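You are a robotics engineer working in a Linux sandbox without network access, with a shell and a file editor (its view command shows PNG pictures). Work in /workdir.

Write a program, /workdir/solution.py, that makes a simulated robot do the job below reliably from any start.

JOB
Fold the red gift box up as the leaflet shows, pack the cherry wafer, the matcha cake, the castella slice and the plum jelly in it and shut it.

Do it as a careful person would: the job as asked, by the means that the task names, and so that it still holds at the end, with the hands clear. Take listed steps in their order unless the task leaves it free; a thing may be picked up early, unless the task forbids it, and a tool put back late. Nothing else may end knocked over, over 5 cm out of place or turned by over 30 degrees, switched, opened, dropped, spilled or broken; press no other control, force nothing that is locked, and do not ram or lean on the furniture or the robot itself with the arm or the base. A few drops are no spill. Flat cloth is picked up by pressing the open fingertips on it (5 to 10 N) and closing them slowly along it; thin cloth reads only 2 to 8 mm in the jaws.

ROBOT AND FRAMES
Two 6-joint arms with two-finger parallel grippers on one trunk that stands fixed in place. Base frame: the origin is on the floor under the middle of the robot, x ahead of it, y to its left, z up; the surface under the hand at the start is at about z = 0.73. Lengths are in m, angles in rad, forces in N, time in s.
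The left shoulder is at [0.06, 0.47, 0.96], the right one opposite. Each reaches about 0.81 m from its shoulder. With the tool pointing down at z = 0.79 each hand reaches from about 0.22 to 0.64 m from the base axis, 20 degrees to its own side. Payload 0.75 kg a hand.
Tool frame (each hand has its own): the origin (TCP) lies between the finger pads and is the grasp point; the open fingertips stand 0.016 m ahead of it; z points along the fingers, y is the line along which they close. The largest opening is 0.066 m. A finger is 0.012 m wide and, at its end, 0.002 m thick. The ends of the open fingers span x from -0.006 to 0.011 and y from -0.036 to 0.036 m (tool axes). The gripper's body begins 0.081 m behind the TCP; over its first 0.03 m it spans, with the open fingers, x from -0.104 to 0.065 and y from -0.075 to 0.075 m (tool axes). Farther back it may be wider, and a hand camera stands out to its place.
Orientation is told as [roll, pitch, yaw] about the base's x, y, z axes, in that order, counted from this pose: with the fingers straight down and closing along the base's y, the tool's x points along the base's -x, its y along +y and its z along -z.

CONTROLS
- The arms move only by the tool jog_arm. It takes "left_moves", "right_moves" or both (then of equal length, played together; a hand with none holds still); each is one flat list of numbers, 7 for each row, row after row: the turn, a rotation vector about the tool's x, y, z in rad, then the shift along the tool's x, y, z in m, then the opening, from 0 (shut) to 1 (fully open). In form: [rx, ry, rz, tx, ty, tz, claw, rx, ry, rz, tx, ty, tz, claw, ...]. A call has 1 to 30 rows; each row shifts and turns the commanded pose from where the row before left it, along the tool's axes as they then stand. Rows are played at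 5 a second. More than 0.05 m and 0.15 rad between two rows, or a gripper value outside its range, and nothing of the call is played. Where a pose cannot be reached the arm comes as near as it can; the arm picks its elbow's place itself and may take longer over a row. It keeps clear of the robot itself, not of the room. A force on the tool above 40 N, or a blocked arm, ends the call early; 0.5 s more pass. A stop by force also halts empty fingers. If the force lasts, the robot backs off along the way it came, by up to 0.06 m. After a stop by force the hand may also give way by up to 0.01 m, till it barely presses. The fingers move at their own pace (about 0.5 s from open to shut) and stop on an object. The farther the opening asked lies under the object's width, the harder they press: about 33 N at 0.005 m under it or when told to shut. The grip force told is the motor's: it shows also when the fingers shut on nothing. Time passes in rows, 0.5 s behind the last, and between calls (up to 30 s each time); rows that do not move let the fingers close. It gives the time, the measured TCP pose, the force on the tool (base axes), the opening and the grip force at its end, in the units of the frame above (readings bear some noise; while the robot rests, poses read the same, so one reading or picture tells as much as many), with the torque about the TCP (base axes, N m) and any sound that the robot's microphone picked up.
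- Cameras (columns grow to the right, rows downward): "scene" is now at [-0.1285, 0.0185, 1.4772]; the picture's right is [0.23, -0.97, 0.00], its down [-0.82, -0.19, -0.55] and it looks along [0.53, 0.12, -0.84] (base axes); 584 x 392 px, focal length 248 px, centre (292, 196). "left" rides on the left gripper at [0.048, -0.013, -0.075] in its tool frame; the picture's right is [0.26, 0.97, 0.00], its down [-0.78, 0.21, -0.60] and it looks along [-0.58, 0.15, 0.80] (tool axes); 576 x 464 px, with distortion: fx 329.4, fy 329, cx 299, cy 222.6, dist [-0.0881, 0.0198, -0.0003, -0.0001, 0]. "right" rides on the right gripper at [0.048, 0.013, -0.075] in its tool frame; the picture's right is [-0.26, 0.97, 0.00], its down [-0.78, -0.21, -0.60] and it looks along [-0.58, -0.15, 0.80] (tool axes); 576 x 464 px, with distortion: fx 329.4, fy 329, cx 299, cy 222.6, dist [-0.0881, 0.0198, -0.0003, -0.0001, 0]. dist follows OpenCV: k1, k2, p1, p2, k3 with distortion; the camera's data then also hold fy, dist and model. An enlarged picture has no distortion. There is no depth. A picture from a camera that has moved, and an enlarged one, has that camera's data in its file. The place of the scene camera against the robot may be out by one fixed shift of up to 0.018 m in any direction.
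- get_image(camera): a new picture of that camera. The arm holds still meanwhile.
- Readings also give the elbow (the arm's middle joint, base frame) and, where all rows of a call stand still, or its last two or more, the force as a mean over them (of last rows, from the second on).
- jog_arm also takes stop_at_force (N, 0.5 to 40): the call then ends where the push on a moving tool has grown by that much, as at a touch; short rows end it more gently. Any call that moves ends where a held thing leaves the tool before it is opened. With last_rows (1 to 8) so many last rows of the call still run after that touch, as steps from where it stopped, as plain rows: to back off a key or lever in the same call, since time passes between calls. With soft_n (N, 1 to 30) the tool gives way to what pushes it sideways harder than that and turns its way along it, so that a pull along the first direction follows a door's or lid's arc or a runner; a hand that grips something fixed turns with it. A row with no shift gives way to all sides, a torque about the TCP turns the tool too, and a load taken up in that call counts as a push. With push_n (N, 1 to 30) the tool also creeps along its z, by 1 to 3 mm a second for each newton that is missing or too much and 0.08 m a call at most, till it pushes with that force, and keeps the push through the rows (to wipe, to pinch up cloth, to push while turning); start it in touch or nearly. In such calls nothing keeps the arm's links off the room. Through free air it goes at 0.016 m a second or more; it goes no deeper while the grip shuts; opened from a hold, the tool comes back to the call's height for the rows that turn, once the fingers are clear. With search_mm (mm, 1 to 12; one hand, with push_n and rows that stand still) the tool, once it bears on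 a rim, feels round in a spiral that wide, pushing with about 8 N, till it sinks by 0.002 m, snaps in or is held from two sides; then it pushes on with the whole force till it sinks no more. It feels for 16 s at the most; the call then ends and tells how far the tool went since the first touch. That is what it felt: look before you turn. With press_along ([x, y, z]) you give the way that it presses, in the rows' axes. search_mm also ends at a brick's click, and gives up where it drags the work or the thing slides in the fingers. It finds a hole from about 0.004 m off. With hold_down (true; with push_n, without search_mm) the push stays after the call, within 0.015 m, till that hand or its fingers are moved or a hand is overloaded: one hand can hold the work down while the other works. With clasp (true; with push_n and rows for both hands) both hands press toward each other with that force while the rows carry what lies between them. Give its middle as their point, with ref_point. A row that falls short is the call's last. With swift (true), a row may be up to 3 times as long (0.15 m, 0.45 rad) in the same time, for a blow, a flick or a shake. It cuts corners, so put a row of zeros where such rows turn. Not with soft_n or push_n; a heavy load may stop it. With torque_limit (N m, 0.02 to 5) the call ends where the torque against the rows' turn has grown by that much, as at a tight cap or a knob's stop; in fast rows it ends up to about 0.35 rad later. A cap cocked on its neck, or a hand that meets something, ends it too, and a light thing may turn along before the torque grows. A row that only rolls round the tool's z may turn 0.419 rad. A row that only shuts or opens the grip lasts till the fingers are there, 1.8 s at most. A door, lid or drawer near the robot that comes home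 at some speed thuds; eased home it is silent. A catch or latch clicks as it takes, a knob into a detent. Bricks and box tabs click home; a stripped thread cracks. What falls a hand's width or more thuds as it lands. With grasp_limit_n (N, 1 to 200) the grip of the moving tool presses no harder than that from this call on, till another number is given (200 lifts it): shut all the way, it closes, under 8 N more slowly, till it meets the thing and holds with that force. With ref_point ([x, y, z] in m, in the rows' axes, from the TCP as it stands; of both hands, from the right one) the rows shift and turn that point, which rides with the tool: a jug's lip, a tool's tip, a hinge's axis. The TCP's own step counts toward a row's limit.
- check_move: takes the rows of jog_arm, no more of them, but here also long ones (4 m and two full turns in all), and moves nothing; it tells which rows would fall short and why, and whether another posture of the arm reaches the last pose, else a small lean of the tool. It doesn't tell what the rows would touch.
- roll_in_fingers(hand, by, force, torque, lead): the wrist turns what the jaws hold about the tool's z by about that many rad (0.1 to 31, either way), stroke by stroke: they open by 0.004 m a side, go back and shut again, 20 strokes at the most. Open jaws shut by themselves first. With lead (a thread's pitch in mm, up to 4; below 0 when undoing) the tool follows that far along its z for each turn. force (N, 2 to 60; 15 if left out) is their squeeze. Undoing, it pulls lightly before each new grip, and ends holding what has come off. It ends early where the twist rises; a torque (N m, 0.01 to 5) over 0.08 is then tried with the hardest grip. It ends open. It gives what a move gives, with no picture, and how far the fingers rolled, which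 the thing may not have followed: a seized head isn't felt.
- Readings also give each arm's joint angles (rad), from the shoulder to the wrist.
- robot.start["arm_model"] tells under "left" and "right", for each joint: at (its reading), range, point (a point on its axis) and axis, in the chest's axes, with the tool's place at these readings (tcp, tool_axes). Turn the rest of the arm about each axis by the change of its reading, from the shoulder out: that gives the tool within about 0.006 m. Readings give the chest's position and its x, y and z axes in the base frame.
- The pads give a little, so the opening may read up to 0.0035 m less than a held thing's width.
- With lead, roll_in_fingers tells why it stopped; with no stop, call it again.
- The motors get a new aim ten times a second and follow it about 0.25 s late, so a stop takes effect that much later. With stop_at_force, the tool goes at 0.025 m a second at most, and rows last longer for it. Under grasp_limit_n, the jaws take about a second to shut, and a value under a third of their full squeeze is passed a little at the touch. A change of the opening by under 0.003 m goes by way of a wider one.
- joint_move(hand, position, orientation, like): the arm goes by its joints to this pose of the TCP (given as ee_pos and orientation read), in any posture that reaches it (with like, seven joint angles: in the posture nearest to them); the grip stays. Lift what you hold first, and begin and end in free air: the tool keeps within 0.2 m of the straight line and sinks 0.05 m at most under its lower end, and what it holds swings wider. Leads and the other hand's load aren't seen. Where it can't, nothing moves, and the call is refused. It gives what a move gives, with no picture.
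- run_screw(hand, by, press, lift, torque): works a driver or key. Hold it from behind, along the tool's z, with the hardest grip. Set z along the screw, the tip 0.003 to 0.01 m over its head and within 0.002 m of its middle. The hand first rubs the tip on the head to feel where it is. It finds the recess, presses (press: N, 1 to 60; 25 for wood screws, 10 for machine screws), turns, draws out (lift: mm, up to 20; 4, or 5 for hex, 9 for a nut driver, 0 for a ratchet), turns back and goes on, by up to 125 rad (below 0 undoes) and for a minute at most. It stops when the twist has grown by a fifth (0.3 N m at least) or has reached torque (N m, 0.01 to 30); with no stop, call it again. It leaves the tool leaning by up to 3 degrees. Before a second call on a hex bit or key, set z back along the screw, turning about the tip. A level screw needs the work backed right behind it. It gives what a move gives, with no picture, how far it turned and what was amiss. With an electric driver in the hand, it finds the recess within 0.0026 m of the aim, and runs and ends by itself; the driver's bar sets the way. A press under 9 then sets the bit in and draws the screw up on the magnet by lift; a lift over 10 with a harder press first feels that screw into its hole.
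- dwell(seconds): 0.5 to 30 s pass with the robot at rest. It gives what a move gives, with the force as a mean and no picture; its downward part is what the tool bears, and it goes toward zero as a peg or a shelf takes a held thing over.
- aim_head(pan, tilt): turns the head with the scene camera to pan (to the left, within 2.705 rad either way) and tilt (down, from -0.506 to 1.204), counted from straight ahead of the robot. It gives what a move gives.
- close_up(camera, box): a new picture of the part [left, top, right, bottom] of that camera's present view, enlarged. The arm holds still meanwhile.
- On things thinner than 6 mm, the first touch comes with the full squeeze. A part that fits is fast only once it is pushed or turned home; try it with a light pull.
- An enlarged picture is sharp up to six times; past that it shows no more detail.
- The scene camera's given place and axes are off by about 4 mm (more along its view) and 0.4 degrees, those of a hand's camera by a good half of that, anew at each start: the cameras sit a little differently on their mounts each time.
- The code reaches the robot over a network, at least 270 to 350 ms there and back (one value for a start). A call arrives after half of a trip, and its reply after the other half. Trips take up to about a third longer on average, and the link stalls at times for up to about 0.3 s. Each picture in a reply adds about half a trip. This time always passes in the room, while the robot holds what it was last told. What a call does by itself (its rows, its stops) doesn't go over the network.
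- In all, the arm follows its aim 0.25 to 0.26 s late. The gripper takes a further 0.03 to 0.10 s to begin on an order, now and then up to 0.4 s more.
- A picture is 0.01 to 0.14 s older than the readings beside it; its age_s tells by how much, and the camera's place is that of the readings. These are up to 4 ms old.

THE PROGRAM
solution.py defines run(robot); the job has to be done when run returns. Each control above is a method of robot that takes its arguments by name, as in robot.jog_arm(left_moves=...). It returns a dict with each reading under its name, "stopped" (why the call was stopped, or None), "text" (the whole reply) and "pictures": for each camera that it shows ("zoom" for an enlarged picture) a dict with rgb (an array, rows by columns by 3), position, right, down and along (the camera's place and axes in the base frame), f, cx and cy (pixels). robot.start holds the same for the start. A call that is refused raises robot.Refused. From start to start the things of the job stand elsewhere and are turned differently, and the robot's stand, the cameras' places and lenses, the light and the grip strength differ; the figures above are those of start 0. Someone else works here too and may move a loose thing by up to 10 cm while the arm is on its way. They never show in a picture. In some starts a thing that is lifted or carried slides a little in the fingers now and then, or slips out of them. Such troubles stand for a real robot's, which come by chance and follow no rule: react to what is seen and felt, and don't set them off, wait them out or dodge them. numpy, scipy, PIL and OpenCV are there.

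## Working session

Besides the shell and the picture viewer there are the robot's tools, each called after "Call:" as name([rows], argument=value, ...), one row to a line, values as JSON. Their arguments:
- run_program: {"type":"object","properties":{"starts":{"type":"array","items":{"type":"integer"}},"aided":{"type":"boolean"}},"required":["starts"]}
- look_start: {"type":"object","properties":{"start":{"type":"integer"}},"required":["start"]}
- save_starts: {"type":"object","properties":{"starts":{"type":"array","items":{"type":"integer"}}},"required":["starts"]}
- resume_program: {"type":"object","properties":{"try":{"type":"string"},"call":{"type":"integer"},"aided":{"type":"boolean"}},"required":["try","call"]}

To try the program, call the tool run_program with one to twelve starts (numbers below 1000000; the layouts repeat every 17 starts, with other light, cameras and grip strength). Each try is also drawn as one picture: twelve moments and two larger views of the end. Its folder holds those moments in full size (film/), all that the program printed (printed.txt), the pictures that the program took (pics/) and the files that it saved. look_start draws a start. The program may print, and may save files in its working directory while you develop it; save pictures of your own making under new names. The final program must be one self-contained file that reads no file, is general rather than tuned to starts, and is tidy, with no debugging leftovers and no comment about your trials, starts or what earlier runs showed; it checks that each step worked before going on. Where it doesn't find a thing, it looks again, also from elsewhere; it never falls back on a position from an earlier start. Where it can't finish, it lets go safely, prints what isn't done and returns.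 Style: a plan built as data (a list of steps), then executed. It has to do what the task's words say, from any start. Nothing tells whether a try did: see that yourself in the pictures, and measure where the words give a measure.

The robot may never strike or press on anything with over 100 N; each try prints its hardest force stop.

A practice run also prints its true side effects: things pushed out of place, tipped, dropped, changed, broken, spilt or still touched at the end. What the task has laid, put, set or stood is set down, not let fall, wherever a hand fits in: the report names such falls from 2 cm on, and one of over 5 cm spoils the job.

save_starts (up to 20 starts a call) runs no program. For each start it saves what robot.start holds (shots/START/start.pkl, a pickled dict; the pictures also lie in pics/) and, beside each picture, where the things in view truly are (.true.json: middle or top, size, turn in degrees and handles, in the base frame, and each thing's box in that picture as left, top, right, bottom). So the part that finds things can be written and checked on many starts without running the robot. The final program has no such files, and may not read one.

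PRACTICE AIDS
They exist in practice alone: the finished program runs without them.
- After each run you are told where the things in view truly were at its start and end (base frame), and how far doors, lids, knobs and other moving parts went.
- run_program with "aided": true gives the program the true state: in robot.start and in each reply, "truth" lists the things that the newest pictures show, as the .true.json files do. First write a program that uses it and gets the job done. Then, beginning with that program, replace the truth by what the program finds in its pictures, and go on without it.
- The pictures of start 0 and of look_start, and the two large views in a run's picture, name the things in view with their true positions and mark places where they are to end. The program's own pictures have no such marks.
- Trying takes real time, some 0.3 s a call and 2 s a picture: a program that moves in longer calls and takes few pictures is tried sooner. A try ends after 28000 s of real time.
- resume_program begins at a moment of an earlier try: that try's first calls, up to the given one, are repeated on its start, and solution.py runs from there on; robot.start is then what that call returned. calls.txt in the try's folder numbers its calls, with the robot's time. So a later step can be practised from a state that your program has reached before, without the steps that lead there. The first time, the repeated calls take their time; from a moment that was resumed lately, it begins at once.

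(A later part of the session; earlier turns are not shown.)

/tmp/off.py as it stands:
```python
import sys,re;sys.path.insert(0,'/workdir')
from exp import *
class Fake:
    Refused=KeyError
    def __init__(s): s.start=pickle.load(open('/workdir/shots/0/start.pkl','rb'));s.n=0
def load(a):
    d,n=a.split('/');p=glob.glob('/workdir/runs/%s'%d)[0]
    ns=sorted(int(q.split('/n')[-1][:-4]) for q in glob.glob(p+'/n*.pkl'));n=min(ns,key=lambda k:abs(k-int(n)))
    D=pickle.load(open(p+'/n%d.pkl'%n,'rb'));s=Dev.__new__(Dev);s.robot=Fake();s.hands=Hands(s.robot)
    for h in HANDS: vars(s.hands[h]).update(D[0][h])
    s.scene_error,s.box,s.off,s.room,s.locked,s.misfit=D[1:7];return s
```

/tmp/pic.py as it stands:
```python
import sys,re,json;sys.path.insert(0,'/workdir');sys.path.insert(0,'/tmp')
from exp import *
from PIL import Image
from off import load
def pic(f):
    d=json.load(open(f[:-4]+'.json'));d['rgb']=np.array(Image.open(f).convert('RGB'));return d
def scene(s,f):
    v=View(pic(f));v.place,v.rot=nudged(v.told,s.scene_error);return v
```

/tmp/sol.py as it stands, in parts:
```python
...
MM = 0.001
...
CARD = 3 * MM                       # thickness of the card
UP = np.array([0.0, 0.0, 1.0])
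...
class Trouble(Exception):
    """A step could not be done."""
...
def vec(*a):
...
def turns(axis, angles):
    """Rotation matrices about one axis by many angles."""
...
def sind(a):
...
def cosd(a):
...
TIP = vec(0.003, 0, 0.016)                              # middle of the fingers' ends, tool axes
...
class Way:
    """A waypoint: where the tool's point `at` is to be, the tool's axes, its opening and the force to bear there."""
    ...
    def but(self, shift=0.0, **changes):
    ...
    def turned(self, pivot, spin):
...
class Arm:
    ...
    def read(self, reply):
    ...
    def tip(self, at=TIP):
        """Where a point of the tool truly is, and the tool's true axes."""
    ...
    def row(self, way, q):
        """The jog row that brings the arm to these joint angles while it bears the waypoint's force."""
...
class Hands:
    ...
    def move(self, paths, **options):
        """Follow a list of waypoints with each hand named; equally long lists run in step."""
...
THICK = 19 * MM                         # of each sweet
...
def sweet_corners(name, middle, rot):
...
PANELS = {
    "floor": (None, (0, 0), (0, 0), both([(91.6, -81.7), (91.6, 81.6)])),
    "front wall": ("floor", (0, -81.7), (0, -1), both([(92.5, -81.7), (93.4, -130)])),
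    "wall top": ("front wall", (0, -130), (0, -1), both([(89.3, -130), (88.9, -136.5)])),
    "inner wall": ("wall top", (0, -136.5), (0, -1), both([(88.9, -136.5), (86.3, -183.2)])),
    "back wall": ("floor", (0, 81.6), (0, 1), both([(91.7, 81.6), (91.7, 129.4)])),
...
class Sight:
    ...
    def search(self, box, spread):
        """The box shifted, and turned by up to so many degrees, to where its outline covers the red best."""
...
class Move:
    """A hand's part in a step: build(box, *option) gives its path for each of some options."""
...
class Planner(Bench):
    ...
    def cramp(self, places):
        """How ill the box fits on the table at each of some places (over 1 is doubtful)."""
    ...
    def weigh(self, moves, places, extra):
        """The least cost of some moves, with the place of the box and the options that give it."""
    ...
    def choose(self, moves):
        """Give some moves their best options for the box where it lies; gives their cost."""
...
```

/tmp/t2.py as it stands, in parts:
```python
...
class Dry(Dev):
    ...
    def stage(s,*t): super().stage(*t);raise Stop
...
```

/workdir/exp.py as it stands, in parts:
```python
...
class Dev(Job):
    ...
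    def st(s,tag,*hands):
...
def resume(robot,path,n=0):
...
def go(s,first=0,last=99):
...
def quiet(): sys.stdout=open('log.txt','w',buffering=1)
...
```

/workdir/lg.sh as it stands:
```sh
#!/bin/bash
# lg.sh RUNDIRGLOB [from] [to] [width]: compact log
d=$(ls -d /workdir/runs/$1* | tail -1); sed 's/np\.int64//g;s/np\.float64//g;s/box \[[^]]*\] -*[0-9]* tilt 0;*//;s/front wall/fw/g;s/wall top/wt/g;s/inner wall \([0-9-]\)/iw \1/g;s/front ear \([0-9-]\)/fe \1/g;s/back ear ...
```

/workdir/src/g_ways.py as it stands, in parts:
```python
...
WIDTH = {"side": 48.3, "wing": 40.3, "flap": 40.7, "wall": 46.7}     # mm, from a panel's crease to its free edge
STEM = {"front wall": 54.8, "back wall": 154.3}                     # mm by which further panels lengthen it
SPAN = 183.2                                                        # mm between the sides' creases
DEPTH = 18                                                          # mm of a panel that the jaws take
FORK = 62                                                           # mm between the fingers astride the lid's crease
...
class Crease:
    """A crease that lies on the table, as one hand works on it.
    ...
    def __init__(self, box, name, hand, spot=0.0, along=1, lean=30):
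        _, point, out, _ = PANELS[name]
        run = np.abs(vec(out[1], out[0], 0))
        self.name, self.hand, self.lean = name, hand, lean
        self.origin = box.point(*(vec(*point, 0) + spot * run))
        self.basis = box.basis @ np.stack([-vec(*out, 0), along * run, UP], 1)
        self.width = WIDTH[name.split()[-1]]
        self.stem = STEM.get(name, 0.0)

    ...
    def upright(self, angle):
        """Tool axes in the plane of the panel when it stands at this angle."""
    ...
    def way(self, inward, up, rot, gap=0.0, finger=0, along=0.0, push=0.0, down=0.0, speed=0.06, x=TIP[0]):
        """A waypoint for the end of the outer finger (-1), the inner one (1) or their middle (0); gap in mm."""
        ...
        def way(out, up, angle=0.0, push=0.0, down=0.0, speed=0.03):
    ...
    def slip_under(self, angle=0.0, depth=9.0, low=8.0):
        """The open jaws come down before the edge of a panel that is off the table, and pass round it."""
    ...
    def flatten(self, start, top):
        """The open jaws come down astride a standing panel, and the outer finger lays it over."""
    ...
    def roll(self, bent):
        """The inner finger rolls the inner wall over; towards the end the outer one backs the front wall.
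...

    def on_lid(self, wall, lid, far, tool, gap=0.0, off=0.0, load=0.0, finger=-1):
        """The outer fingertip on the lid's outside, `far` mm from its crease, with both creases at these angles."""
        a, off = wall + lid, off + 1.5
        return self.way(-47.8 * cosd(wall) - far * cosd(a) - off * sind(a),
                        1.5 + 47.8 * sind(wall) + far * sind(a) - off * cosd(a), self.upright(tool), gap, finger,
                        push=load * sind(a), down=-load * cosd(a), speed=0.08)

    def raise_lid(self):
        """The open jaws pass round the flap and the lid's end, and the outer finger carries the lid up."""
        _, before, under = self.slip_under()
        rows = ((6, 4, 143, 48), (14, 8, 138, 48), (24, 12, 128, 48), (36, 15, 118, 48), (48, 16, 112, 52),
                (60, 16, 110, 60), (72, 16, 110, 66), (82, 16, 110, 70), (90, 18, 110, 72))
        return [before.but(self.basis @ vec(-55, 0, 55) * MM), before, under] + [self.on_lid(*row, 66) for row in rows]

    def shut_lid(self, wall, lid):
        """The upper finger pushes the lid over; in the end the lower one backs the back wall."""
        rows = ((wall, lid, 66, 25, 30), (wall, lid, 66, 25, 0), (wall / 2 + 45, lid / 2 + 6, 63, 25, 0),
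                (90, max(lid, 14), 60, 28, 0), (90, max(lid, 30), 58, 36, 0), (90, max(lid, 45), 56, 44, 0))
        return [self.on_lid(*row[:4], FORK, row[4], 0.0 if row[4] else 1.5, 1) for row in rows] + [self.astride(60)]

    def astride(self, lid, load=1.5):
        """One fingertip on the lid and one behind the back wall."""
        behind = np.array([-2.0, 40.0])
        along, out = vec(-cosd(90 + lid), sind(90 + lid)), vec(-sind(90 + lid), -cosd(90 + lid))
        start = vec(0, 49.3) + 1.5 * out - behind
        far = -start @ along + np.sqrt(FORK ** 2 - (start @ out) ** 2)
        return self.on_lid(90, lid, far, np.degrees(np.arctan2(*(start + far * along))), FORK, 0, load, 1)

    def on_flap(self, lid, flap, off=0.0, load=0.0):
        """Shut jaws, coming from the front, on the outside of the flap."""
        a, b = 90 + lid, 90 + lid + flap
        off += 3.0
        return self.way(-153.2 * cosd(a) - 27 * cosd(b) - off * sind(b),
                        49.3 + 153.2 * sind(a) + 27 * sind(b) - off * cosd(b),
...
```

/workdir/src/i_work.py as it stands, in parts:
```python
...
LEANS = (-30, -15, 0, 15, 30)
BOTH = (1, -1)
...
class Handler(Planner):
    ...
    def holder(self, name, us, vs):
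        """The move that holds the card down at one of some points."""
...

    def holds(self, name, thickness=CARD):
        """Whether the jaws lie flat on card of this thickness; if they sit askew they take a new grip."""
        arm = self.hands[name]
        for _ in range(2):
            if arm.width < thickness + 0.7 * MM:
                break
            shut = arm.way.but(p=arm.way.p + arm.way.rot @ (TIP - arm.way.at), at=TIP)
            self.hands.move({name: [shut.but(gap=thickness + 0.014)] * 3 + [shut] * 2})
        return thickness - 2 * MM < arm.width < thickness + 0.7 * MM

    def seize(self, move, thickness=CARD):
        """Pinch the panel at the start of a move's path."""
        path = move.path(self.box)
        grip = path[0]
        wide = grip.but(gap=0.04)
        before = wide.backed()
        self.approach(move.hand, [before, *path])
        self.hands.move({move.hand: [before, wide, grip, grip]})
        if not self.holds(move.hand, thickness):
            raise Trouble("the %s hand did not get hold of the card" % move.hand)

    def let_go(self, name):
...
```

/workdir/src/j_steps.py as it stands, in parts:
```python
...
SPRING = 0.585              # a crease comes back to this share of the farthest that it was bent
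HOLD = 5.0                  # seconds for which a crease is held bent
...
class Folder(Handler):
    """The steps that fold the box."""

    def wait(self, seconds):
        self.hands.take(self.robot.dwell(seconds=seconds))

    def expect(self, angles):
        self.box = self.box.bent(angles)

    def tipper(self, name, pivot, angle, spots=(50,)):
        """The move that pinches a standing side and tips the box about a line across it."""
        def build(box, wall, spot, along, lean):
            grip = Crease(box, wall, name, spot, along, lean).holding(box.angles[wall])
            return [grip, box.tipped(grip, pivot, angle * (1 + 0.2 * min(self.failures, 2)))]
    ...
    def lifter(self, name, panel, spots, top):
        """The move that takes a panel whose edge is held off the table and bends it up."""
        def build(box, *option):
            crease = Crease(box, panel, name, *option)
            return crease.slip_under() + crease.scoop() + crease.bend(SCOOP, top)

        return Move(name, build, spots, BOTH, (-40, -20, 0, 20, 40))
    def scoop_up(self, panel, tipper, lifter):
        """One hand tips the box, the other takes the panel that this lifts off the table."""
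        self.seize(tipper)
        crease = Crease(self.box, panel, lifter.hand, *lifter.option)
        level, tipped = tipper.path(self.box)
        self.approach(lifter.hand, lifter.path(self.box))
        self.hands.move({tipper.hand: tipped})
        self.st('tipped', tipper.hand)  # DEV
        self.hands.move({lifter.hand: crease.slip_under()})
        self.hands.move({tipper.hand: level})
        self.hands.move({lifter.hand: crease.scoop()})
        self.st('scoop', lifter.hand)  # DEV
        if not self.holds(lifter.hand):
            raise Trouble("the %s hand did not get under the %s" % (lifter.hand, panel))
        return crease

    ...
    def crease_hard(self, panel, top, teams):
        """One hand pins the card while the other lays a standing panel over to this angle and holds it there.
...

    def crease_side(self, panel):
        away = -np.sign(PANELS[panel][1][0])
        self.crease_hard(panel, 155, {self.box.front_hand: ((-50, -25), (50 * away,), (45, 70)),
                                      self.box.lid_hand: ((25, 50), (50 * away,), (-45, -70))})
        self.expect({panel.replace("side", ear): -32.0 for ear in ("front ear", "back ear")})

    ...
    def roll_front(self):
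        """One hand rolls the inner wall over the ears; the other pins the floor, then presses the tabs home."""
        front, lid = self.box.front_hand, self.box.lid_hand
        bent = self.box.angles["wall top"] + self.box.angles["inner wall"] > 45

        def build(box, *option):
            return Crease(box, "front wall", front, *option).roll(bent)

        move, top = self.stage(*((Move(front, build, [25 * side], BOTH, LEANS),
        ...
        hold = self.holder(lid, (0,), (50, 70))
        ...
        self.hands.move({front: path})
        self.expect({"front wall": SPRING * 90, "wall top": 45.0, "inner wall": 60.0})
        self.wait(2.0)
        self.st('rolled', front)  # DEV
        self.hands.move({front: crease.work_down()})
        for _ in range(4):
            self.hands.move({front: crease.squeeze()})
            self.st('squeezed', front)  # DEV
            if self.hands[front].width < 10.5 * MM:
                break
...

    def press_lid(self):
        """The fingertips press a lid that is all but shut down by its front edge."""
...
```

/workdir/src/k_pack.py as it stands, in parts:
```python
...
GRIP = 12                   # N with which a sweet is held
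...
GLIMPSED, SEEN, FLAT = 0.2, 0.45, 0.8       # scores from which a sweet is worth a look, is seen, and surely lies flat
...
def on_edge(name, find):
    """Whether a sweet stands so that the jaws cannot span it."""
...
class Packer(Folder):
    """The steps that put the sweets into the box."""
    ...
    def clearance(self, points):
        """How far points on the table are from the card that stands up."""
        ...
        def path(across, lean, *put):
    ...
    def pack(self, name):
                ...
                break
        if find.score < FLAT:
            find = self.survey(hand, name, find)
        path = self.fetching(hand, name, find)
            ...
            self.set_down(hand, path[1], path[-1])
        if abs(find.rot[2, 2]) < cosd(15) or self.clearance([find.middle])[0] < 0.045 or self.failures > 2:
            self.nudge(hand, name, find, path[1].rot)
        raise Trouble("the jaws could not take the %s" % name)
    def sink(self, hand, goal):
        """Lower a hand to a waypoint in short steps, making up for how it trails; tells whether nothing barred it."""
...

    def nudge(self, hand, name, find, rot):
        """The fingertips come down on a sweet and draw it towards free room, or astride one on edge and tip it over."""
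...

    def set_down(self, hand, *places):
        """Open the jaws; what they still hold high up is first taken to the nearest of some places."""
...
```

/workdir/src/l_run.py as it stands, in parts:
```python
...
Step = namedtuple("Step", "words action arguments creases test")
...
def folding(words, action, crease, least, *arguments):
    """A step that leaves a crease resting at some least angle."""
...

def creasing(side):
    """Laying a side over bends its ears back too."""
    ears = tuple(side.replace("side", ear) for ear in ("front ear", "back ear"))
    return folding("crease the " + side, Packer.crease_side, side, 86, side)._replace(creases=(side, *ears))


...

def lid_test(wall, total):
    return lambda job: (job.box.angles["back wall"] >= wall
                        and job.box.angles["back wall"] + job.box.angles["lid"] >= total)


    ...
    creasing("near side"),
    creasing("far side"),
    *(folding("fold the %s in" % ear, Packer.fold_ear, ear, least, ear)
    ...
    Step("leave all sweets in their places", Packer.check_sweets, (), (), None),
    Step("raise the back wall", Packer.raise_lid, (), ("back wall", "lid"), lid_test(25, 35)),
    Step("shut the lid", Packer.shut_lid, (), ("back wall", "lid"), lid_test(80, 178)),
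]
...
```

```bash
cd /workdir; cat > /tmp/rc2.py <<'E'
import sys;sys.path.insert(0,'/tmp')
from pic import *
for run in ('081_start51','081_start58','081_start47','081_start59','081_start48','081_start62','081_start55','080_start41'):
    n=int(re.search(r'#(\d+)',[l for l in open('runs/%s/log.txt'%run) if l.startswith('== crease the far side')][0]).group(1))
    s=load('%s/%d'%(run,n));F,L=s.box.front_hand,s.box.lid_hand;panel='far side'
    def build(box,*o): return Crease(box,panel,*o).flatten(box.angles[panel],155)
    for U in (50,30,25):
        teams={F:((-50,-25),(-U,),(45,70)),L:((25,50),(-U,),(-45,-70))}
        T=[(Move(h,build,[h],sp,BOTH,LEANS),s.holder(OTHER[h],us,vs)) for h,(sp,us,vs) in teams.items()]
        fit=s.cramp(PLACES);P=PLACES[fit<1.5]
        c,p,o=min((s.weigh(t,P,fit[fit<1.5]) for t in T),key=lambda b:b[0])
        t=min(T,key=s.choose)
        print(run,U,'here %.1f'%s.choose(t),[m.option for m in t],'best %.1f'%c,np.round(p*(1,1,57.3),2),o)
E
python3 /tmp/rc2.py
```

```text
081_start51 50 here 0.4 [('right', -50, 1, 15), (-50, 70, 36, -60)] best 0.1 [  0.38  -0.04 -15.  ] [('right', -50, -1, -15), (-50, 70, 8, 0)]
081_start51 30 here 0.3 [('right', -50, 1, 15), (-30, 70, 36, -60)] best 0.1 [  0.38  -0.04 -15.  ] [('right', -50, -1, -15), (-30, 70, 22, 0)]
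081_start51 25 here 0.3 [('right', -50, 1, 15), (-25, 70, 36, -60)] best 0.1 [  0.38  -0.04 -15.  ] [('right', -50, -1, -15), (-25, 70, 22, 0)]
081_start58 50 here 11.6 [('left', -50, -1, -30), (-50, 70, 22, -60)] best 0.1 [ 0.36 -0.16 -5.  ] [('left', -50, -1, 0), (-50, 70, 36, -30)]
081_start58 30 here 11.7 [('left', -50, -1, -30), (-30, 70, 22, -60)] best 0.1 [ 0.34 -0.14 -5.  ] [('left', -50, -1, 0), (-30, 70, 36, -30)]
081_start58 25 here 11.7 [('left', -50, -1, -30), (-25, 70, 22, -60)] best 0.1 [ 0.34 -0.14 -5.  ] [('left', -50, -1, 0), (-25, 70, 36, -30)]
081_start47 50 here 0.0 [('left', -50, 1, 15), (-50, 70, 36, -60)] best 0.0 [  0.4  -0.  -35. ] [('left', -50, 1, 15), (-50, 70, 36, -60)]
081_start47 30 here 0.0 [('left', -50, 1, 15), (-30, 70, 36, -60)] best 0.0 [  0.42  -0.   -35.  ] [('left', -50, 1, 15), (-30, 70, 36, -60)]
081_start47 25 here 0.0 [('left', -50, 1, 15), (-25, 70, 36, -60)] best 0.0 [  0.4    0.02 -35.  ] [('left', -50, 1, 15), (-25, 70, 36, -60)]
081_start59 50 here 25.0 [('right', 50, 1, -30), (-50, -45, 8, 0)] best 0.1 [  0.42  -0.08 -35.  ] [('left', -50, 1, 15), (-50, 70, 36, -60)]
081_start59 30 here 25.0 [('right', 50, 1, -30), (-30, -70, 8, 0)] best 0.1 [ 0.34 -0.16 -5.  ] [('left', -50, -1, 0), (-30, 70, 36, -30)]
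081_start59 25 here 25.0 [('right', 50, 1, -30), (-25, -70, 8, 0)] best 0.1 [ 0.34 -0.16 -5.  ] [('left', -50, -1, 0), (-25, 70, 36, -30)]
081_start48 50 here 0.0 [('right', -50, 1, 15), (-50, 70, 36, -60)] best 0.0 [  0.38  -0.   -35.  ] [('right', -50, 1, 15), (-50, 70, 36, -60)]
081_start48 30 here 0.0 [('right', -50, 1, 15), (-30, 70, 36, -60)] best 0.0 [  0.38   0.04 -35.  ] [('right', -50, 1, 15), (-30, 70, 36, -60)]
081_start48 25 here 0.0 [('right', -50, 1, 15), (-25, 70, 36, -60)] best 0.0 [  0.38   0.04 -35.  ] [('right', -50, 1, 15), (-25, 70, 36, -60)]
081_start62 50 here 0.0 [('left', -50, 1, 15), (-50, 70, 36, -60)] best 0.0 [  0.42  -0.02 -35.  ] [('left', -50, 1, 15), (-50, 70, 36, -60)]
081_start62 30 here 0.0 [('left', -50, 1, 15), (-30, 70, 36, -60)] best 0.0 [  0.42  -0.02 -35.  ] [('left', -50, 1, 15), (-30, 70, 36, -60)]
081_start62 25 here 0.0 [('left', -50, 1, 15), (-25, 70, 36, -60)] best 0.0 [  0.4  -0.  -35. ] [('left', -50, 1, 15), (-25, 70, 36, -60)]
081_start55 50 here 0.0 [('right', -50, 1, 15), (-50, 70, 36, -60)] best 0.0 [  0.42  -0.   -35.  ] [('right', -50, 1, 15), (-50, 70, 36, -60)]
081_start55 30 here 0.0 [('right', -50, 1, 15), (-30, 70, 36, -60)] best 0.0 [  0.4    0.02 -35.  ] [('right', -50, 1, 15), (-30, 70, 36, -60)]
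081_start55 25 here 0.0 [('right', -50, 1, 15), (-25, 70, 36, -60)] best 0.0 [  0.4   -0.02 -35.  ] [('right', -50, 1, 15), (-25, 70, 36, -60)]
080_start41 50 here 10.1 [('left', -50, -1, -30), (-50, 70, 22, -60)] best 0.1 [ 0.36 -0.16 -5.  ] [('left', -50, -1, 0), (-50, 70, 36, -30)]
080_start41 30 here 10.1 [('left', -50, -1, -30), (-30, 70, 22, -60)] best 0.1 [ 0.34 -0.14 -5.  ] [('left', -50, -1, 0), (-30, 70, 36, -30)]
080_start41 25 here 10.1 [('left', -50, -1, -30), (-25, 70, 36, -30)] best 0.1 [ 0.34 -0.14 -5.  ] [('left', -50, -1, 0), (-25, 70, 36, -30)]
```

```bash
cd /workdir; ./lg.sh 081_start54 216 296 200 | sed 's/wt [0-9.]*;*//;s/iw [0-9.]*;*//;s/lid flap [0-9.]*;*//;s/[LR]wing [0-9.]*;*//g;s/Lbe [0-9.]*//' | grep -v 'sink 0.0[0-9]\|packed?' ; grep -n -A12 "^class Sweet\|^SWEETS" src/c_vision.py | head -30
```

```text
Could not yet pack the castella slice: the jaws could not take the castella slice.
== pack the castella slice 1543 #598 castel [0.439, -0.03, 0.752] -91 tilt 90;    
 staged 0.0 [('r', -1, -20)]
 sweet castella slice 0.37 0.51 [-6. 3. 0.]
 survey 0.9 [ 4. -0. 7.] [-1. 0.02 0.09]
 sink 0.0 [ 1. 1.2 -0.1] [-0.3 -0.8 0.6]
nudged 1606 #629 r lag [ 2.1 -2.6 3.3] w34.2 castel [0.404, -0.028, 0.752] -37 tilt 90;    
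LOC [330. -51. -2.] mis 0.002 err [-1.3 0. -0. ] +6 -6 nbe 85+10
Could not yet pack the castella slice: the jaws could not take the castella slice.
== pack the castella slice 1615 #635 castel [0.402, -0.029, 0.752] -92 tilt 90;    
 staged 0.1 [('r', 1, 0)]
 sweet castella slice 0.45 0.51 [-16. 26. 0.]
 sweet castella slice 0.51 0.52 [ 1. -8. 0.]
 sweet castella slice 0.52 0.52 [10. 14. 0.]
 survey 0.87 [ -7. -14. 8.] [-0.99 0.04 0.12]
 sink 0.0 [ 1.2 1.5 -1.4] [ 2.2 2.3 10.7]
nudged 1684 #665 r lag [ 5. 3. 12.8] w11.9 castel [0.379, -0.051, 0.752] 3 tilt 90;    
LOC [331. -51. -2.] mis 0.002 err [-1.1 0.1 -0.2] +6 -6 nbe 85+10
Could not yet pack the castella slice: the jaws could not take the castella slice.
== pack the castella slice 1693 #671 castel [0.379, -0.051, 0.752] -87 tilt 90;    
 staged 0.1 [('r', -1, 0)]
 sweet castella slice 0.47 0.53 [-6. -3. 0.]
 survey 0.87 [-1. -3. 7.] [-0.99 0.04 0.12]
 sink 0.0 [ 0.3 0.6 -1.4] [-0.5 -1.5 -0.3]
nudged 1751 #701 r lag [ 0.6 -0.3 1.4] w34.2 castel [0.35, -0.049, 0.752] -3 tilt 90;    
LOC [331. -51. -2.] mis 0.003 err [-1. 0.1 -0.1] +6 -6 nbe 85+10
Could not yet pack the castella slice: the jaws could not take the castella slice.
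== pack the castella slice 1760 #707 castel [0.35, -0.049, 0.752] -89 tilt 90;    
 staged 0.3 [('r', 1, 20)]
 sweet castella slice 0.47 0.52 [-7. 11. 0.]
 sweet castella slice 0.52 0.52 [ 1. -2. 0.]
 survey 0.88 [1. 8. 7.] [-0.99 0.02 0.12]
 sink 0.0 [ 0.3 0.2 -1.5] [ 0.6 -1.8 0.4]
nudged 1820 #734 r lag [1.4 0. 2.9] w33.8 castel [0.322, -0.046, 0.753] -5 tilt 93;    
LOC [331. -51. -2.] mis 0.003 err [-0.8 0.1 -0.2] +6 -6 nbe 84+12
Could not yet pack the castella slice: the jaws could not take the castella slice.
== pack the castella slice 1829 #740 castel [0.322, -0.047, 0.752] -86 tilt 90;    
 staged 0.3 [('r', -1, -20)]
 sweet castella slice 0.53 0.53 [ 2. -1. 0.]
 survey 0.86 [-3. -4. 9.] [-0.99 0.04 -0.15]
 sink 0.0 [ 0.5 1.1 -1.2] [ 1.2 -0.4 7.3]
 sink 0.0 [ 0.5 1.1 -4.8] [1.6 0.2 7.2]
nudged 1887 #770 r lag [-10.5 11.1 12.1] w12.2 castel [0.351, -0.036, 0.752] 177 tilt 89;    
LOC [330. -50. -2.] mis 0.003 err [-2.1 0.5 -0.2] +6 -6 nbe 84+13
Could not yet pack the castella slice: the jaws could not take the castella slice.
== pack the castella slice 1898 #776 castel [0.351, -0.036, 0.752] -69 tilt 90;   
 staged 0.4 [('r', 1, 0)]
 sweet castella slice 0.46 0.52 [-6. 9. 0.]
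 sweet castella slice 0.52 0.52 [ 0. -1. 0.]
 survey 0.87 [1. 8. 7.] [-0.99 0. 0.12]
 sink 0.0 [ 0.8 0.8 -1.3] [ 0.5 -1.8 0.4]
nudged 1956 #803 r lag [-0.1 -0.6 3.9] w34.5 castel [0.322, -0.032, 0.752] -6 tilt 93; ;   
LOC [330. -50. -2.] mis 0.003 err [-2.1 0.5 -0.2] +6 -6 nbe 84+13
Could not yet pack the castella slice: the jaws could not take the castella slice.
GAVE UP pack the castella slice the jaws could not take the castella slice
208:SWEETS = {
209-    "cherry wafer": Sweet(52, 52, (-60, 12), (0.0, 0.48), "left", -35),
210-    "matcha cake": Sweet(40, 60, (72, 122), (0.27, 1.0), "right", -35),
211-    "castella slice": Sweet(38, 62, (38, 70), (0.12, 1.0), "left", 36),
212-    "plum jelly": Sweet(46, 46, (245, 302), (0.15, 1.0), "right", 36),
213-}
214-THICK = 19 * MM                         # of each sweet
215-LYING = TABLE + 4 * MM + THICK / 2      # height of a sweet's middle on a tray
216-CUBE = np.array(list(product((-0.5, 0.5), repeat=3)))
217-
218-
219-def sweet_corners(name, middle, rot):
220-    return middle + CUBE * (SWEETS[name].width * MM, SWEETS[name].length * MM, THICK) @ rot.T
```

```bash
cd /workdir; cp -r src /tmp/src_081; cd src; python3 - <<'E'
import sys;sys.path.insert(0,'/tmp');from sub import sub
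# --- raising the lid by its flap
sub('g_ways.py','''    def raise_lid(self):
        """The open jaws pass round the flap and the lid's end, and the outer finger carries the lid up."""
        _, before, under = self.slip_under()
        rows = ((6, 4, 143, 48), (14, 8, 138, 48), (24, 12, 128, 48), (36, 15, 118, 48), (48, 16, 112, 52),
                (60, 16, 110, 60), (72, 16, 110, 66), (82, 16, 110, 70), (90, 18, 110, 72))
        return [before.but(self.basis @ vec(-55, 0, 55) * MM), before, under] + [self.on_lid(*row, 66) for row in rows]
''','''    def by_flap(self, wall, lid, flap, pull=0.0):
        """The jaws on the flap, with the three creases at these angles; they pull along the lid to keep it straight."""
        a, lengths = np.cumsum((wall, lid, flap)), (47.8, 153.2, WIDTH["flap"] - DEPTH)
        return self.way(-cosd(a) @ lengths, 1.5 + sind(a) @ lengths, self.upright(a[2]),
                        push=-pull * cosd(a[1]), down=-pull * sind(a[1]), speed=0.07)
''')
sub('g_ways.py','''STEM = {"front wall": 54.8, "back wall": 154.3}                     # mm by which further panels lengthen it
''','''STEM = 54.8                                                         # mm by which the inner wall lengthens the front
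''')
sub('g_ways.py','self.stem = STEM.get(name, 0.0)','self.stem = STEM if name == "front wall" else 0.0')
sub('g_ways.py','''    def on_lid(self, wall, lid, far, tool, gap=0.0, off=0.0, load=0.0, finger=-1):
        """The outer fingertip on the lid's outside, `far` mm from its crease, with both creases at these angles."""''',
'''    def on_lid(self, wall, lid, far, tool, off=0.0, load=0.0):
        """The upper fingertip on the lid's outside, `far` mm from its crease, with both creases at these angles."""''')
sub('g_ways.py','self.upright(tool), gap, finger,\n                        push=load * sind(a), down=-load * cosd(a), speed=0.08)','self.upright(tool), FORK, 1,\n                        push=load * sind(a), down=-load * cosd(a), speed=0.08)')
sub('g_ways.py','self.on_lid(*row[:4], FORK, row[4], 0.0 if row[4] else 1.5, 1)','self.on_lid(*row, 0.0 if row[4] else 1.5)')
sub('g_ways.py','np.degrees(np.arctan2(*(start + far * along))), FORK, 0, load, 1)','np.degrees(np.arctan2(*(start + far * along))), 0, load)')
s=open('j_steps.py').read()
a=s.index('    def raise_lid(self):');b=s.index('    def press_lid(self):')
s=s[:a]+'''    def raise_lid(self):
        """One hand holds the box down by a side; the other takes the flap and draws the lid and the back wall up."""
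        front, lid, angles = self.box.front_hand, self.box.lid_hand, self.box.angles
        start = vec(angles["back wall"], angles["lid"]) * (angles["back wall"] + angles["lid"] > 12)

        def build(box, *option):
            crease = Crease(box, "back wall", lid, *option)
            return [crease.by_flap(*bends, angles["flap"], 2.5 * (k > 0))
                    for k, bends in enumerate(np.linspace(start, (90, 8), 9))]

        hold, lifter = self.stage((self.tipper(front, -82, 0, (-30,)),
                                   Move(lid, build, (-30, 0, 30), BOTH, (-45, *LEANS, 45))))
        crease = Crease(self.box, "back wall", lid, *lifter.option)
        self.seize(hold)
        self.hands.move({front: self.hands[front].way.but(force=-6 * UP)})
        self.seize(lifter, 0.032)
        self.st('flap', front, lid)  # DEV
        self.hands.move({lid: lifter.path(self.box)})
        self.wait(HOLD)
        self.st('held', front, lid)  # DEV
        self.hands.move({lid: [crease.by_flap(wall, 5, angles["flap"]) for wall in (80, 68, 56, 44)]})
        self.expect({"back wall": 42.0, "lid": 4.0})
        self.let_go(lid)
        self.let_go(front)

'''+s[b:]
open('j_steps.py','w').write(s)
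# --- grips
sub('i_work.py','''    def holds(self, name, thickness=CARD):
        """Whether the jaws lie flat on card of this thickness; if they sit askew they take a new grip."""
        arm = self.hands[name]
        for _ in range(2):
            if arm.width < thickness + 0.7 * MM:
                break
            shut = arm.way.but(p=arm.way.p + arm.way.rot @ (TIP - arm.way.at), at=TIP)
            self.hands.move({name: [shut.but(gap=thickness + 0.014)] * 3 + [shut] * 2})
        return thickness - 2 * MM < arm.width < thickness + 0.7 * MM

    def seize(self, move, thickness=CARD):
        """Pinch the panel at the start of a move's path."""
        path = move.path(self.box)
        grip = path[0]
        wide = grip.but(gap=0.04)''','''    def holds(self, name, askew=0.7 * MM):
        """Whether the jaws are shut on the card, no more than so much apart; if they sit askew they grip deeper."""
        arm = self.hands[name]
        for _ in range(3):
            if arm.width < CARD + 0.7 * MM:
                break
            wide = arm.way.but(p=arm.way.p + arm.way.rot @ (TIP - arm.way.at), at=TIP, gap=0.018)
            deep = wide.but(3 * MM * wide.rot[:, 2])
            self.hands.move({name: [wide] * 2 + [deep] * 2 + [deep.but(gap=0.0)] * 2})
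            print('  regrip', round(arm.width * 1e3, 1))  # DEV
        return MM < arm.width < CARD + askew

    def seize(self, move, gap=0.04):
        """Pinch the panel at the start of a move's path."""
        path = move.path(self.box)
        grip = path[0]
        wide = grip.but(gap=gap)''')
sub('i_work.py','if not self.holds(move.hand, thickness):','if not self.holds(move.hand):')
sub('j_steps.py','''        if not self.holds(lifter.hand):
            raise Trouble("the %s hand did not get under the %s" % (lifter.hand, panel))''','''        if not self.holds(lifter.hand, 7 * MM):
            raise Trouble("the %s hand did not get under the %s" % (lifter.hand, panel))''')
# --- creasing the sides
sub('j_steps.py','''    def crease_side(self, panel):
        away = -np.sign(PANELS[panel][1][0])
        self.crease_hard(panel, 155, {self.box.front_hand: ((-50, -25), (50 * away,), (45, 70)),
                                      self.box.lid_hand: ((25, 50), (50 * away,), (-45, -70))})''','''    def crease_side(self, *sides):
        """Crease the one of these sides that leans out the most."""
        panel = min(sides, key=self.box.angles.get)
        away = -np.sign(PANELS[panel][1][0])
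        self.crease_hard(panel, 155, {self.box.front_hand: ((-50, -25), (25 * away,), (45, 70)),
                                      self.box.lid_hand: ((25, 50), (25 * away,), (-45, -70))})''')
sub('l_run.py','''def creasing(side):
    """Laying a side over bends its ears back too."""
    ears = tuple(side.replace("side", ear) for ear in ("front ear", "back ear"))
    return folding("crease the " + side, Packer.crease_side, side, 86, side)._replace(creases=(side, *ears))
''','''def creasing(*sides):
    """A step that leaves the last of these sides upright, and the others still so. It bends their ears back too."""
    ears = [side.replace("side", ear) for side in sides for ear in ("front ear", "back ear")]
    return Step("crease the " + sides[-1], Packer.crease_side, sides, (*sides, *ears),
                lambda job: all(job.box.angles[side] >= 85 for side in sides))
''')
sub('l_run.py','creasing("far side"),','creasing("near side", "far side"),')
sub('l_run.py','''def lid_test(wall, total):
    return lambda job: (job.box.angles["back wall"] >= wall
                        and job.box.angles["back wall"] + job.box.angles["lid"] >= total)
''','''def lifting(words, action, test):
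    """A step that moves the back wall and the lid; its test is given their angles."""
    creases = ("back wall", "lid")
    return Step(words, action, (), creases, lambda job: test(*map(job.box.angles.get, creases)))
''')
sub('l_run.py','''    Step("raise the back wall", Packer.raise_lid, (), ("back wall", "lid"), lid_test(25, 35)),
    Step("shut the lid", Packer.shut_lid, (), ("back wall", "lid"), lid_test(80, 178)),''','''    lifting("raise the back wall", Packer.raise_lid, lambda wall, lid: wall >= 25 and 35 <= wall + lid <= 2 * wall),
    lifting("shut the lid", Packer.shut_lid, lambda wall, lid: wall >= 80 and wall + lid >= 178),''')
# --- the roll
sub('j_steps.py','''        bent = self.box.angles["wall top"] + self.box.angles["inner wall"] > 45

        def build(box, *option):
            return Crease(box, "front wall", front, *option).roll(bent)
''','''
        def build(box, *option):
            return Crease(box, "front wall", front, *option).roll(self.curled)
''')
sub('j_steps.py','''        self.expect({"front wall": SPRING * 90, "wall top": 45.0, "inner wall": 60.0})
        self.wait(2.0)
        self.st('rolled', front)  # DEV
''','''        self.wait(2.0)
        self.st('rolled', front)  # DEV
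        if self.hands[front].tip(path[-1].at)[0][2] > path[-1].p[2] + 0.022:
            raise Trouble("the inner wall has caught on the ears")
        self.curled = True
        self.expect({"front wall": SPRING * 90, "wall top": 45.0, "inner wall": 60.0})
''')
sub('j_steps.py','''    """The steps that fold the box."""

''','''    """The steps that fold the box."""

    curled = False          # whether the inner wall has been rolled over, so that it keeps a bend

''')
# --- sweets on edge
sub('k_pack.py','''        if find.score < FLAT:
            find = self.survey''','''        if find.score < FLAT or self.failures:
            find = self.survey''')
sub('k_pack.py','''        if abs(find.rot[2, 2]) < cosd(15) or self.clearance([find.middle])[0] < 0.045 or self.failures > 2:
            self.nudge(hand, name, find, path[1].rot)''','''        if on_edge(name, find) and abs(find.rot[2, 2]) < 0.4 and self.failures % 4 != 3:
            self.topple(hand, name, find, path[1].rot)
        elif abs(find.rot[2, 2]) < cosd(15) or self.clearance([find.middle])[0] < 0.045 or self.failures > 2:
            self.nudge(hand, name, find, path[1].rot)''')
s=open('k_pack.py').read()
a=s.index('    def nudge(self');b=s.index('    def set_down(self')
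s=s[:a]+'''    def roomiest(self, point, ways):
        """The one of some directions from a point that leads away from the card; others get their turn on failures."""
        room = np.minimum(self.clearance(point + 0.04 * ways), 0.06)
        room[3 * self.failures % len(room)] += 0.008
        return ways[room.argmax()]

    def nudge(self, hand, name, find, rot):
        """The fingertips come down on a sweet and draw it towards free room."""
        towards = self.roomiest(find.middle, turns(UP, np.radians(np.arange(0, 360, 45))) @ rot[:, 1])
        top = sweet_corners(name, find.middle, find.rot)[:, 2].max()
        self.sink(hand, Way(vec(*find.middle[:2], top - 0.01), rot, 0.012))
        self.hands.move({hand: self.hands[hand].way.but(0.04 * towards, speed=0.04)})
        self.st('nudged', hand)  # DEV

    def topple(self, hand, name, find, rot):
        """The jaws pinch a sweet that stands on edge and lean it towards free room, until it will lie down there."""
        towards = self.roomiest(find.middle, np.outer(BOTH, rot[:, 1]))
        heights = sweet_corners(name, find.middle, find.rot)[:, 2]
        self.sink(hand, Way(vec(*find.middle[:2], heights.max() - 0.014), rot, 0.036))
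        grip, foot = self.hands[hand].way.but(gap=0.0), vec(*find.middle[:2], heights.min()) + towards * THICK / 2
        self.hands.move({hand: [grip] * 5 + [grip.turned(foot, np.cross(UP, towards) * a) for a in (0.35, 0.7)]},
                        grasp_limit_n=GRIP)
        self.st('leant', hand)  # DEV
        self.let_go(hand)
        self.st('toppled', hand)  # DEV

'''+s[b:]
open('k_pack.py','w').write(s)
E
cd ..; python3 build.py /tmp/sol.py; grep -n "def save\|def mark" -A2 exp.py | head; cat /tmp/t2.py | head -30
```

```text
2389 lines; long: []
14:def save(b,extra,name='state'):
15-    pickle.dump(({h:vars(b.hands[h]) for h in HANDS},b.scene_error,extra),open(name+'.pkl','wb'))
16-def restore(robot,path):
--
125:    def mark(s,name):
126-        pickle.dump(({h:vars(s.hands[h]) for h in HANDS},s.scene_error,s.box,s.off,s.room,s.locked,s.misfit),open(name+'.pkl','wb'))
127-def resume(robot,path,n=0):
import sys,time,json;sys.path.insert(0,'/tmp')
from off import *
from PIL import Image
def pic(f):
    d=json.load(open(f[:-4]+'.json'));d['rgb']=np.array(Image.open(f).convert('RGB'));return d
class Stop(Exception): pass
class Dry(Dev):
    def slide(s,p): print('   go',np.round(p*(1,1,57.3),3),'brush %.1f'%s.brushing(s.box.place[None],p)[0]);s.box=s.box.at(p)
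    drag=slide
    def locate(s,*a): pass
    def stage(s,*t): super().stage(*t);raise Stop
AFTER={'loosen':{'near side':21},'stand the near side':{'near side':64},'stand the far side':{'far side':64},
 'crease the near side':{'near side':90,'near front ear':-30,'near back ear':-30},'crease the far side':{'far side':90,'far front ear':-30,'far back ear':-30},
 'near front ear':{'near front ear':86},'far front ear':{'far front ear':86},'near back ear':{'near back ear':90},'far back ear':{'far back ear':90},
 'front wall up':{'front wall':52},'roll':ROLLED,'stand the near wing':{'near wing':62},'crease the near wing':{'near wing':97},'stand the far wing':{'far wing':62},'crease the far wing':{'far wing':97},'flap':{'flap':52},'raise':{'back wall':50,'lid':4}}
for d in sys.argv[1:]:
    s=load(d+'/0');s.__class__=Dry;p='/workdir/runs/'+d
    f=sorted(glob.glob(p+'/pics/*_scene.png'))[3]
    v=View(pic(f));v.place,v.rot=nudged(v.told,s.scene_error);s.room=Room(v,[s.box.outline(n) for n in PANELS])
    print('=====',d,np.round(s.box.place*(1,1,57.3),3));t=time.time()
    for st in PLAN:
        if 'pack' in st.words or 'sweets' in st.words: continue
        print(st.words)
        try: st.action(s,*st.arguments)
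        except Stop: pass
        for k in AFTER:
            if k in st.words: s.box=s.box.bent(AFTER[k])
    print(time.time()-t)
```

```bash
cd /workdir; python3 /tmp/t2.py 081_start58 2>&1 | tail -14; cat > solution.py <<'E'
import sys,os;sys.path.insert(0,'/workdir')
from exp import *
def run(robot):
    s=resume(robot,'081_start54',559);quiet();go(s,'pack the castella')
E
```

```text
  staged 0.0 [('l', 'near side', 0, 1, 0), ('r', 0, 1, -20)]
raise the back wall
  place 81.5 -> 1.7 [  0.46   -0.06  -35.003]
  via 1.2 0.4 [  0.44   -0.1   -20.001]
   go [  0.44   -0.1   -20.001] brush 0.0
  place 17.7 -> 1.0 [  0.46   -0.06  -35.003]
   go [  0.46   -0.06  -35.003] brush 0.0
  place 0.9 -> 0.9 [  0.46   -0.06  -35.003]
  staged 0.9 [('l', 'far side', -30, 1, 15), ('r', 0, 1, 45)]
shut the lid
  place 19.3 -> 0.3 [  0.38   -0.1   -25.002]
   go [  0.38   -0.1   -25.002] brush 0.0
  staged 0.1 [('r', 1, 20), ('l', 1, -20)]
27.33726930618286
```

Call:
resume_program(try="081_start54", call=559, aided=true)

```text
start 54: the program ran to its end; ended at 2666 s after 481 calls; force stops 8, the hardest at 43 N; side effects: castella slice was let fall 4 cm into its place; picture: runs/082_start54/film.png
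truly, at the start (base frame, m): red gift box middle [0.495, -0.038, 0.731], turned 12.0 degrees; cherry wafer middle [0.364, 0.458, 0.743], turned 179.0 degrees; red gift box inside top [0.495, -0.036, 0.733], turned 12.0 degrees; matcha cake middle [0.445, -0.398, 0.743], turned 171.0 degrees; castella slice middle [0.357, 0.359, 0.743], turned 174.0 degrees; plum jelly middle [0.437, -0.497, 0.743], turned -180.0 degrees; red gift box left lid wing middle [0.348, 0.145, 0.731], turned to 0.0 degrees (shut 90.0, open 0.0); red gift box lid middle [0.452, 0.164, 0.731], turned to 0.0 degrees (shut 90.0, open 0.0); red gift box lid flap middle [0.432, 0.258, 0.731], turned to 0.0 degrees (shut 90.0, open 0.0); red gift box left back ear middle [0.36, 0.041, 0.731], turned to 0.0 degrees (shut 90.0, open 0.0); red gift box back wall middle [0.473, 0.066, 0.731], turned to -0.0 degrees (shut 90.0, open 0.0); red gift box right lid wing middle [0.555, 0.189, 0.731], turned to 0.0 degrees (shut 90.0, open 0.0); red gift box left front ear middle [0.404, -0.167, 0.731], turned to -0.0 degrees (shut 90.0, open 0.0); red gift box right back ear middle [0.586, 0.089, 0.731], turned to 0.0 degrees (shut 90.0, open 0.0); red gift box left side middle [0.382, -0.062, 0.731], turned to 0.0 degrees (shut 90.0, open 0.0); black sweets tray middle [0.36, 0.408, 0.737], turned 176.0 degrees
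truly, at the end (base frame, m): red gift box middle [0.376, -0.137, 0.731], turned -26.0 degrees; cherry wafer middle [0.357, -0.088, 0.742], turned 156.0 degrees; red gift box inside top [0.377, -0.135, 0.733], turned -26.0 degrees; matcha cake middle [0.331, -0.15, 0.742], turned 156.0 degrees; castella slice middle [0.423, -0.123, 0.742], turned -25.0 degrees; plum jelly middle [0.394, -0.183, 0.742], turned 156.0 degrees; black sweets tray middle [0.359, 0.419, 0.737], turned 178.0 degrees; red gift box inner wall middle [0.333, -0.228, 0.785], turned to 68.1 degrees (shut 90.0, open 0.0); red gift box wall top middle [0.325, -0.244, 0.767], turned to 31.7 degrees (shut 90.0, open 0.0); brown sweets tray middle [0.441, -0.448, 0.737], turned 175.0 degrees; red gift box front wall middle [0.333, -0.227, 0.748], turned to 41.6 degrees (shut 90.0, open 0.0); red gift box right front ear middle [0.401, -0.238, 0.759], turned to 85.9 degrees (shut 90.0, open 0.0); red gift box left front ear middle [0.278, -0.182, 0.762], turned to 79.0 degrees (shut 90.0, open 0.0); red gift box right side middle [0.462, -0.178, 0.755], turned to 82.6 degrees (shut 90.0, open 0.0); red gift box left side middle [0.289, -0.095, 0.755], turned to 76.3 degrees (shut 90.0, open 0.0); red gift box left lid wing middle [0.372, 0.098, 0.732], turned to 0.7 degrees (shut 90.0, open 0.0)
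truly, parts that move: red gift box left lid wing turns from 90 (shut) to 0 (open) degrees: 0 at the start, 0 to 1.4 on the way, 0.7 at the end; red gift box lid turns from 90 (shut) to 0 (open) degrees: 0 at the start, -1.9 to 4 on the way, -0.9 at the end; red gift box lid flap turns from 90 (shut) to 0 (open) degrees: 0 at the start, 0 to 0.3 on the way, 0.2 at the end; red gift box left back ear turns from 90 (shut) to 0 (open) degrees: 0 at the start, -53.9 to 158 on the way, 92.6 at the end; red gift box back wall turns from 90 (shut) to 0 (open) degrees: -0 at the start, -3.4 to 18.2 on the way, 0.7 at the end; red gift box right lid wing turns from 90 (shut) to 0 (open) degrees: 0 at the start, 0 to 0.2 on the way, 0.1 at the end; red gift box left front ear turns from 90 (shut) to 0 (open) degrees: -0 at the start, -53.4 to 145.6 on the way, 79 at the end; red gift box right back ear turns from 90 (shut) to 0 (open) degrees: 0 at the start, -65.1 to 156.1 on the way, 91 at the end
```

```bash
cd /workdir; ./lg.sh 082_start54 1 40 200; head -5 runs/082_start54/calls.txt; sed -n '330,336p;555,562p' runs/082_start54/calls.txt; sed -n '330,336p;555,562p' runs/081_start54/calls.txt
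```

```text
== pack the castella slice 1477 #560 Lfe 79; wt 33.3; iw 70.2; fw 41 
 staged 0.0 [('r', 1, 20)]
LOC [413. -27. 11.] mis 0.036 err [-3. 0.7 0.1] fw 41+49 wt 33+56 iw 70+21 flap 0+25 ns 76+2 nfe 79+11 nw 1+94 fw 0+69
LOC [415. -28. 11.] mis 0.014 err [-1.1 0. 0.1] fw 41+49 wt 33+56 iw 70+21 *flap 0+4 *ns 76-0 nfe 79+11 *nbe 93-0 *nw 1+2 *fs 91-0 *fbe 91+0 *fw 0-1
 packed? castella slice 0.37 [ 33. -44. 0.]
Could not yet pack the castella slice: the box has been moved.
== pack the castella slice 1524 #582 castel [0.467, -0.024, 0.752] -92 tilt 90; Lfe 79; wt 33.3; iw 70.2; fw 41 
 place 1.5 -> 0.1 [ 0.38 -0.06 10.001]
 slide ('far side', 40, 1, -30, 'left') 0.0
LOC [380. -59. 10.] mis 0.013 err [-1.5 0.2 0. ] fw 41+49 wt 33+56 iw 70+21 nfe 79+11
 staged 0.0 [('r', -1, -20)]
 sweet castella slice 0.36 0.49 [-45. -35. 0.]
 sweet castella slice 0.49 0.48 [-1. 5. 0.]
 survey 0.87 [ 3. -1. 7.] [-1. 0.03 0.08]
 sink 0.034 [2.6 0. 0.6] [ 1.7 -1.5 1.6]
 sink 0.022 [ 2.6 0. -0.2] [ 2.4 -1.6 0.5]
 sink 0.01 [ 2.6 0. -0.5] [ 1.7 -2.2 -0.1]
 sink 0.0 [ 2.6 0. -0.4] [ 1.8 -2.1 -0. ]
leant 1636 #624 r lag [ 1. -2.9 1.6] w18.3 castel [0.42, -0.055, 0.756] -12 tilt 117; Rfe 87.7; iw 70.2; fw 41; Lfe 79 
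toppled 1640 #626 r lag [1.9 0.1 0.7] w35.4 castel [0.4, -0.054, 0.742] -4 tilt 180; iw 70.2; Rfe 87.7; fw 41; Lfe 79 
LOC [380. -59. 10.] mis 0.013 err [-1.5 0.2 0. ] fw 41+49 wt 33+56 iw 70+21 nfe 79+11
 packed? castella slice 0.7 [-11. -33. 0.]
Could not yet pack the castella slice: the jaws could not take the castella slice.
== pack the castella slice 1648 #631 castel [0.4, -0.054, 0.742] -4 tilt 180; iw 70.2; Lfe 79; fw 41; Rfe 87.7 
 staged 0.3 [('r', 1, 20)]
 sweet castella slice 0.69 0.91 [-6. 2. 0.]
 survey 0.9 [ 1. 1. -4.] [0. 0. 1.]
 sink 0.034 [ 1.9 0.2 -0.3] [ 0.7 -1. -0.4]
 sink 0.022 [ 1.9 0.2 -0.1] [-0. -1.9 -1.6]
 sink 0.01 [1.9 0.2 0.7] [ 0.5 -0.6 1.4]
 sink 0.0 [1.9 0.2 0. ] [ 0.3 -1.3 1.1]
grip 1695 #650 r lag [ 1.8 -0.5 1.5] w37.4 castel [0.405, -0.054, 0.743] -6 tilt 180; Rfe 87.7; fw 41; iw 70.2; Lfe 79 
leg 1699 #651 r lag [-1.7 -2.8 -1.8] w37.4 castel [0.405, -0.025, 0.805] 10 tilt 179; Rfe 87.7; iw 70.2; fw 41; Lfe 79 
 held 0.83 [ 2. -1. 0.]
leg 1702 #653 r lag [-1.3 -0.9 0.6] w37.4 castel [0.405, -0.022, 0.743] 10 tilt 180; Rfe 87.7; fw 41; iw 70.2; wt 33.3; Lfe 79 
LOC [380. -59. 10.] mis 0.012 err [-1.5 0.2 0. ] fw 41+49 wt 33+56 iw 70+21 nfe 79+11
 packed? castella slice 0.69 [ 4. -2. 0.]
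== pack the plum jelly 1711 #658 castel [0.406, -0.021, 0.742] 10 tilt 180; wt 33.3; iw 70.2; Lfe 79; fw 41 
 staged 0.0 [('r', 1, 0)]
 sweet plum jelly 0.73 0.91 [0. 1. 0.]
1 1.8 s joint_move
2 3.8 s joint_move
3 5.2 s aim_head
4 5.4 s get_image
5 6.3 s close_up
330 897.5 s close_up
331 909.0 s jog_arm
332 909.5 s close_up
333 913.0 s jog_arm
334 915.3 s jog_arm
335 917.0 s jog_arm
336 918.7 s jog_arm
555 1468.0 s jog_arm
556 1473.2 s jog_arm
557 1473.5 s get_image
558 1474.0 s close_up
559 1476.6 s close_up
560 1482.5 s get_image
561 1484.4 s get_image
562 1486.3 s close_up
330 902.5 s close_up
331 914.0 s jog_arm
332 914.4 s close_up
333 917.8 s jog_arm
334 920.1 s jog_arm
335 921.8 s jog_arm
336 923.5 s jog_arm
555 1462.4 s jog_arm
556 1467.6 s jog_arm
557 1467.9 s get_image
558 1468.4 s close_up
559 1471.0 s close_up
560 1471.9 s get_image
561 1472.4 s close_up
562 1473.2 s close_up
```

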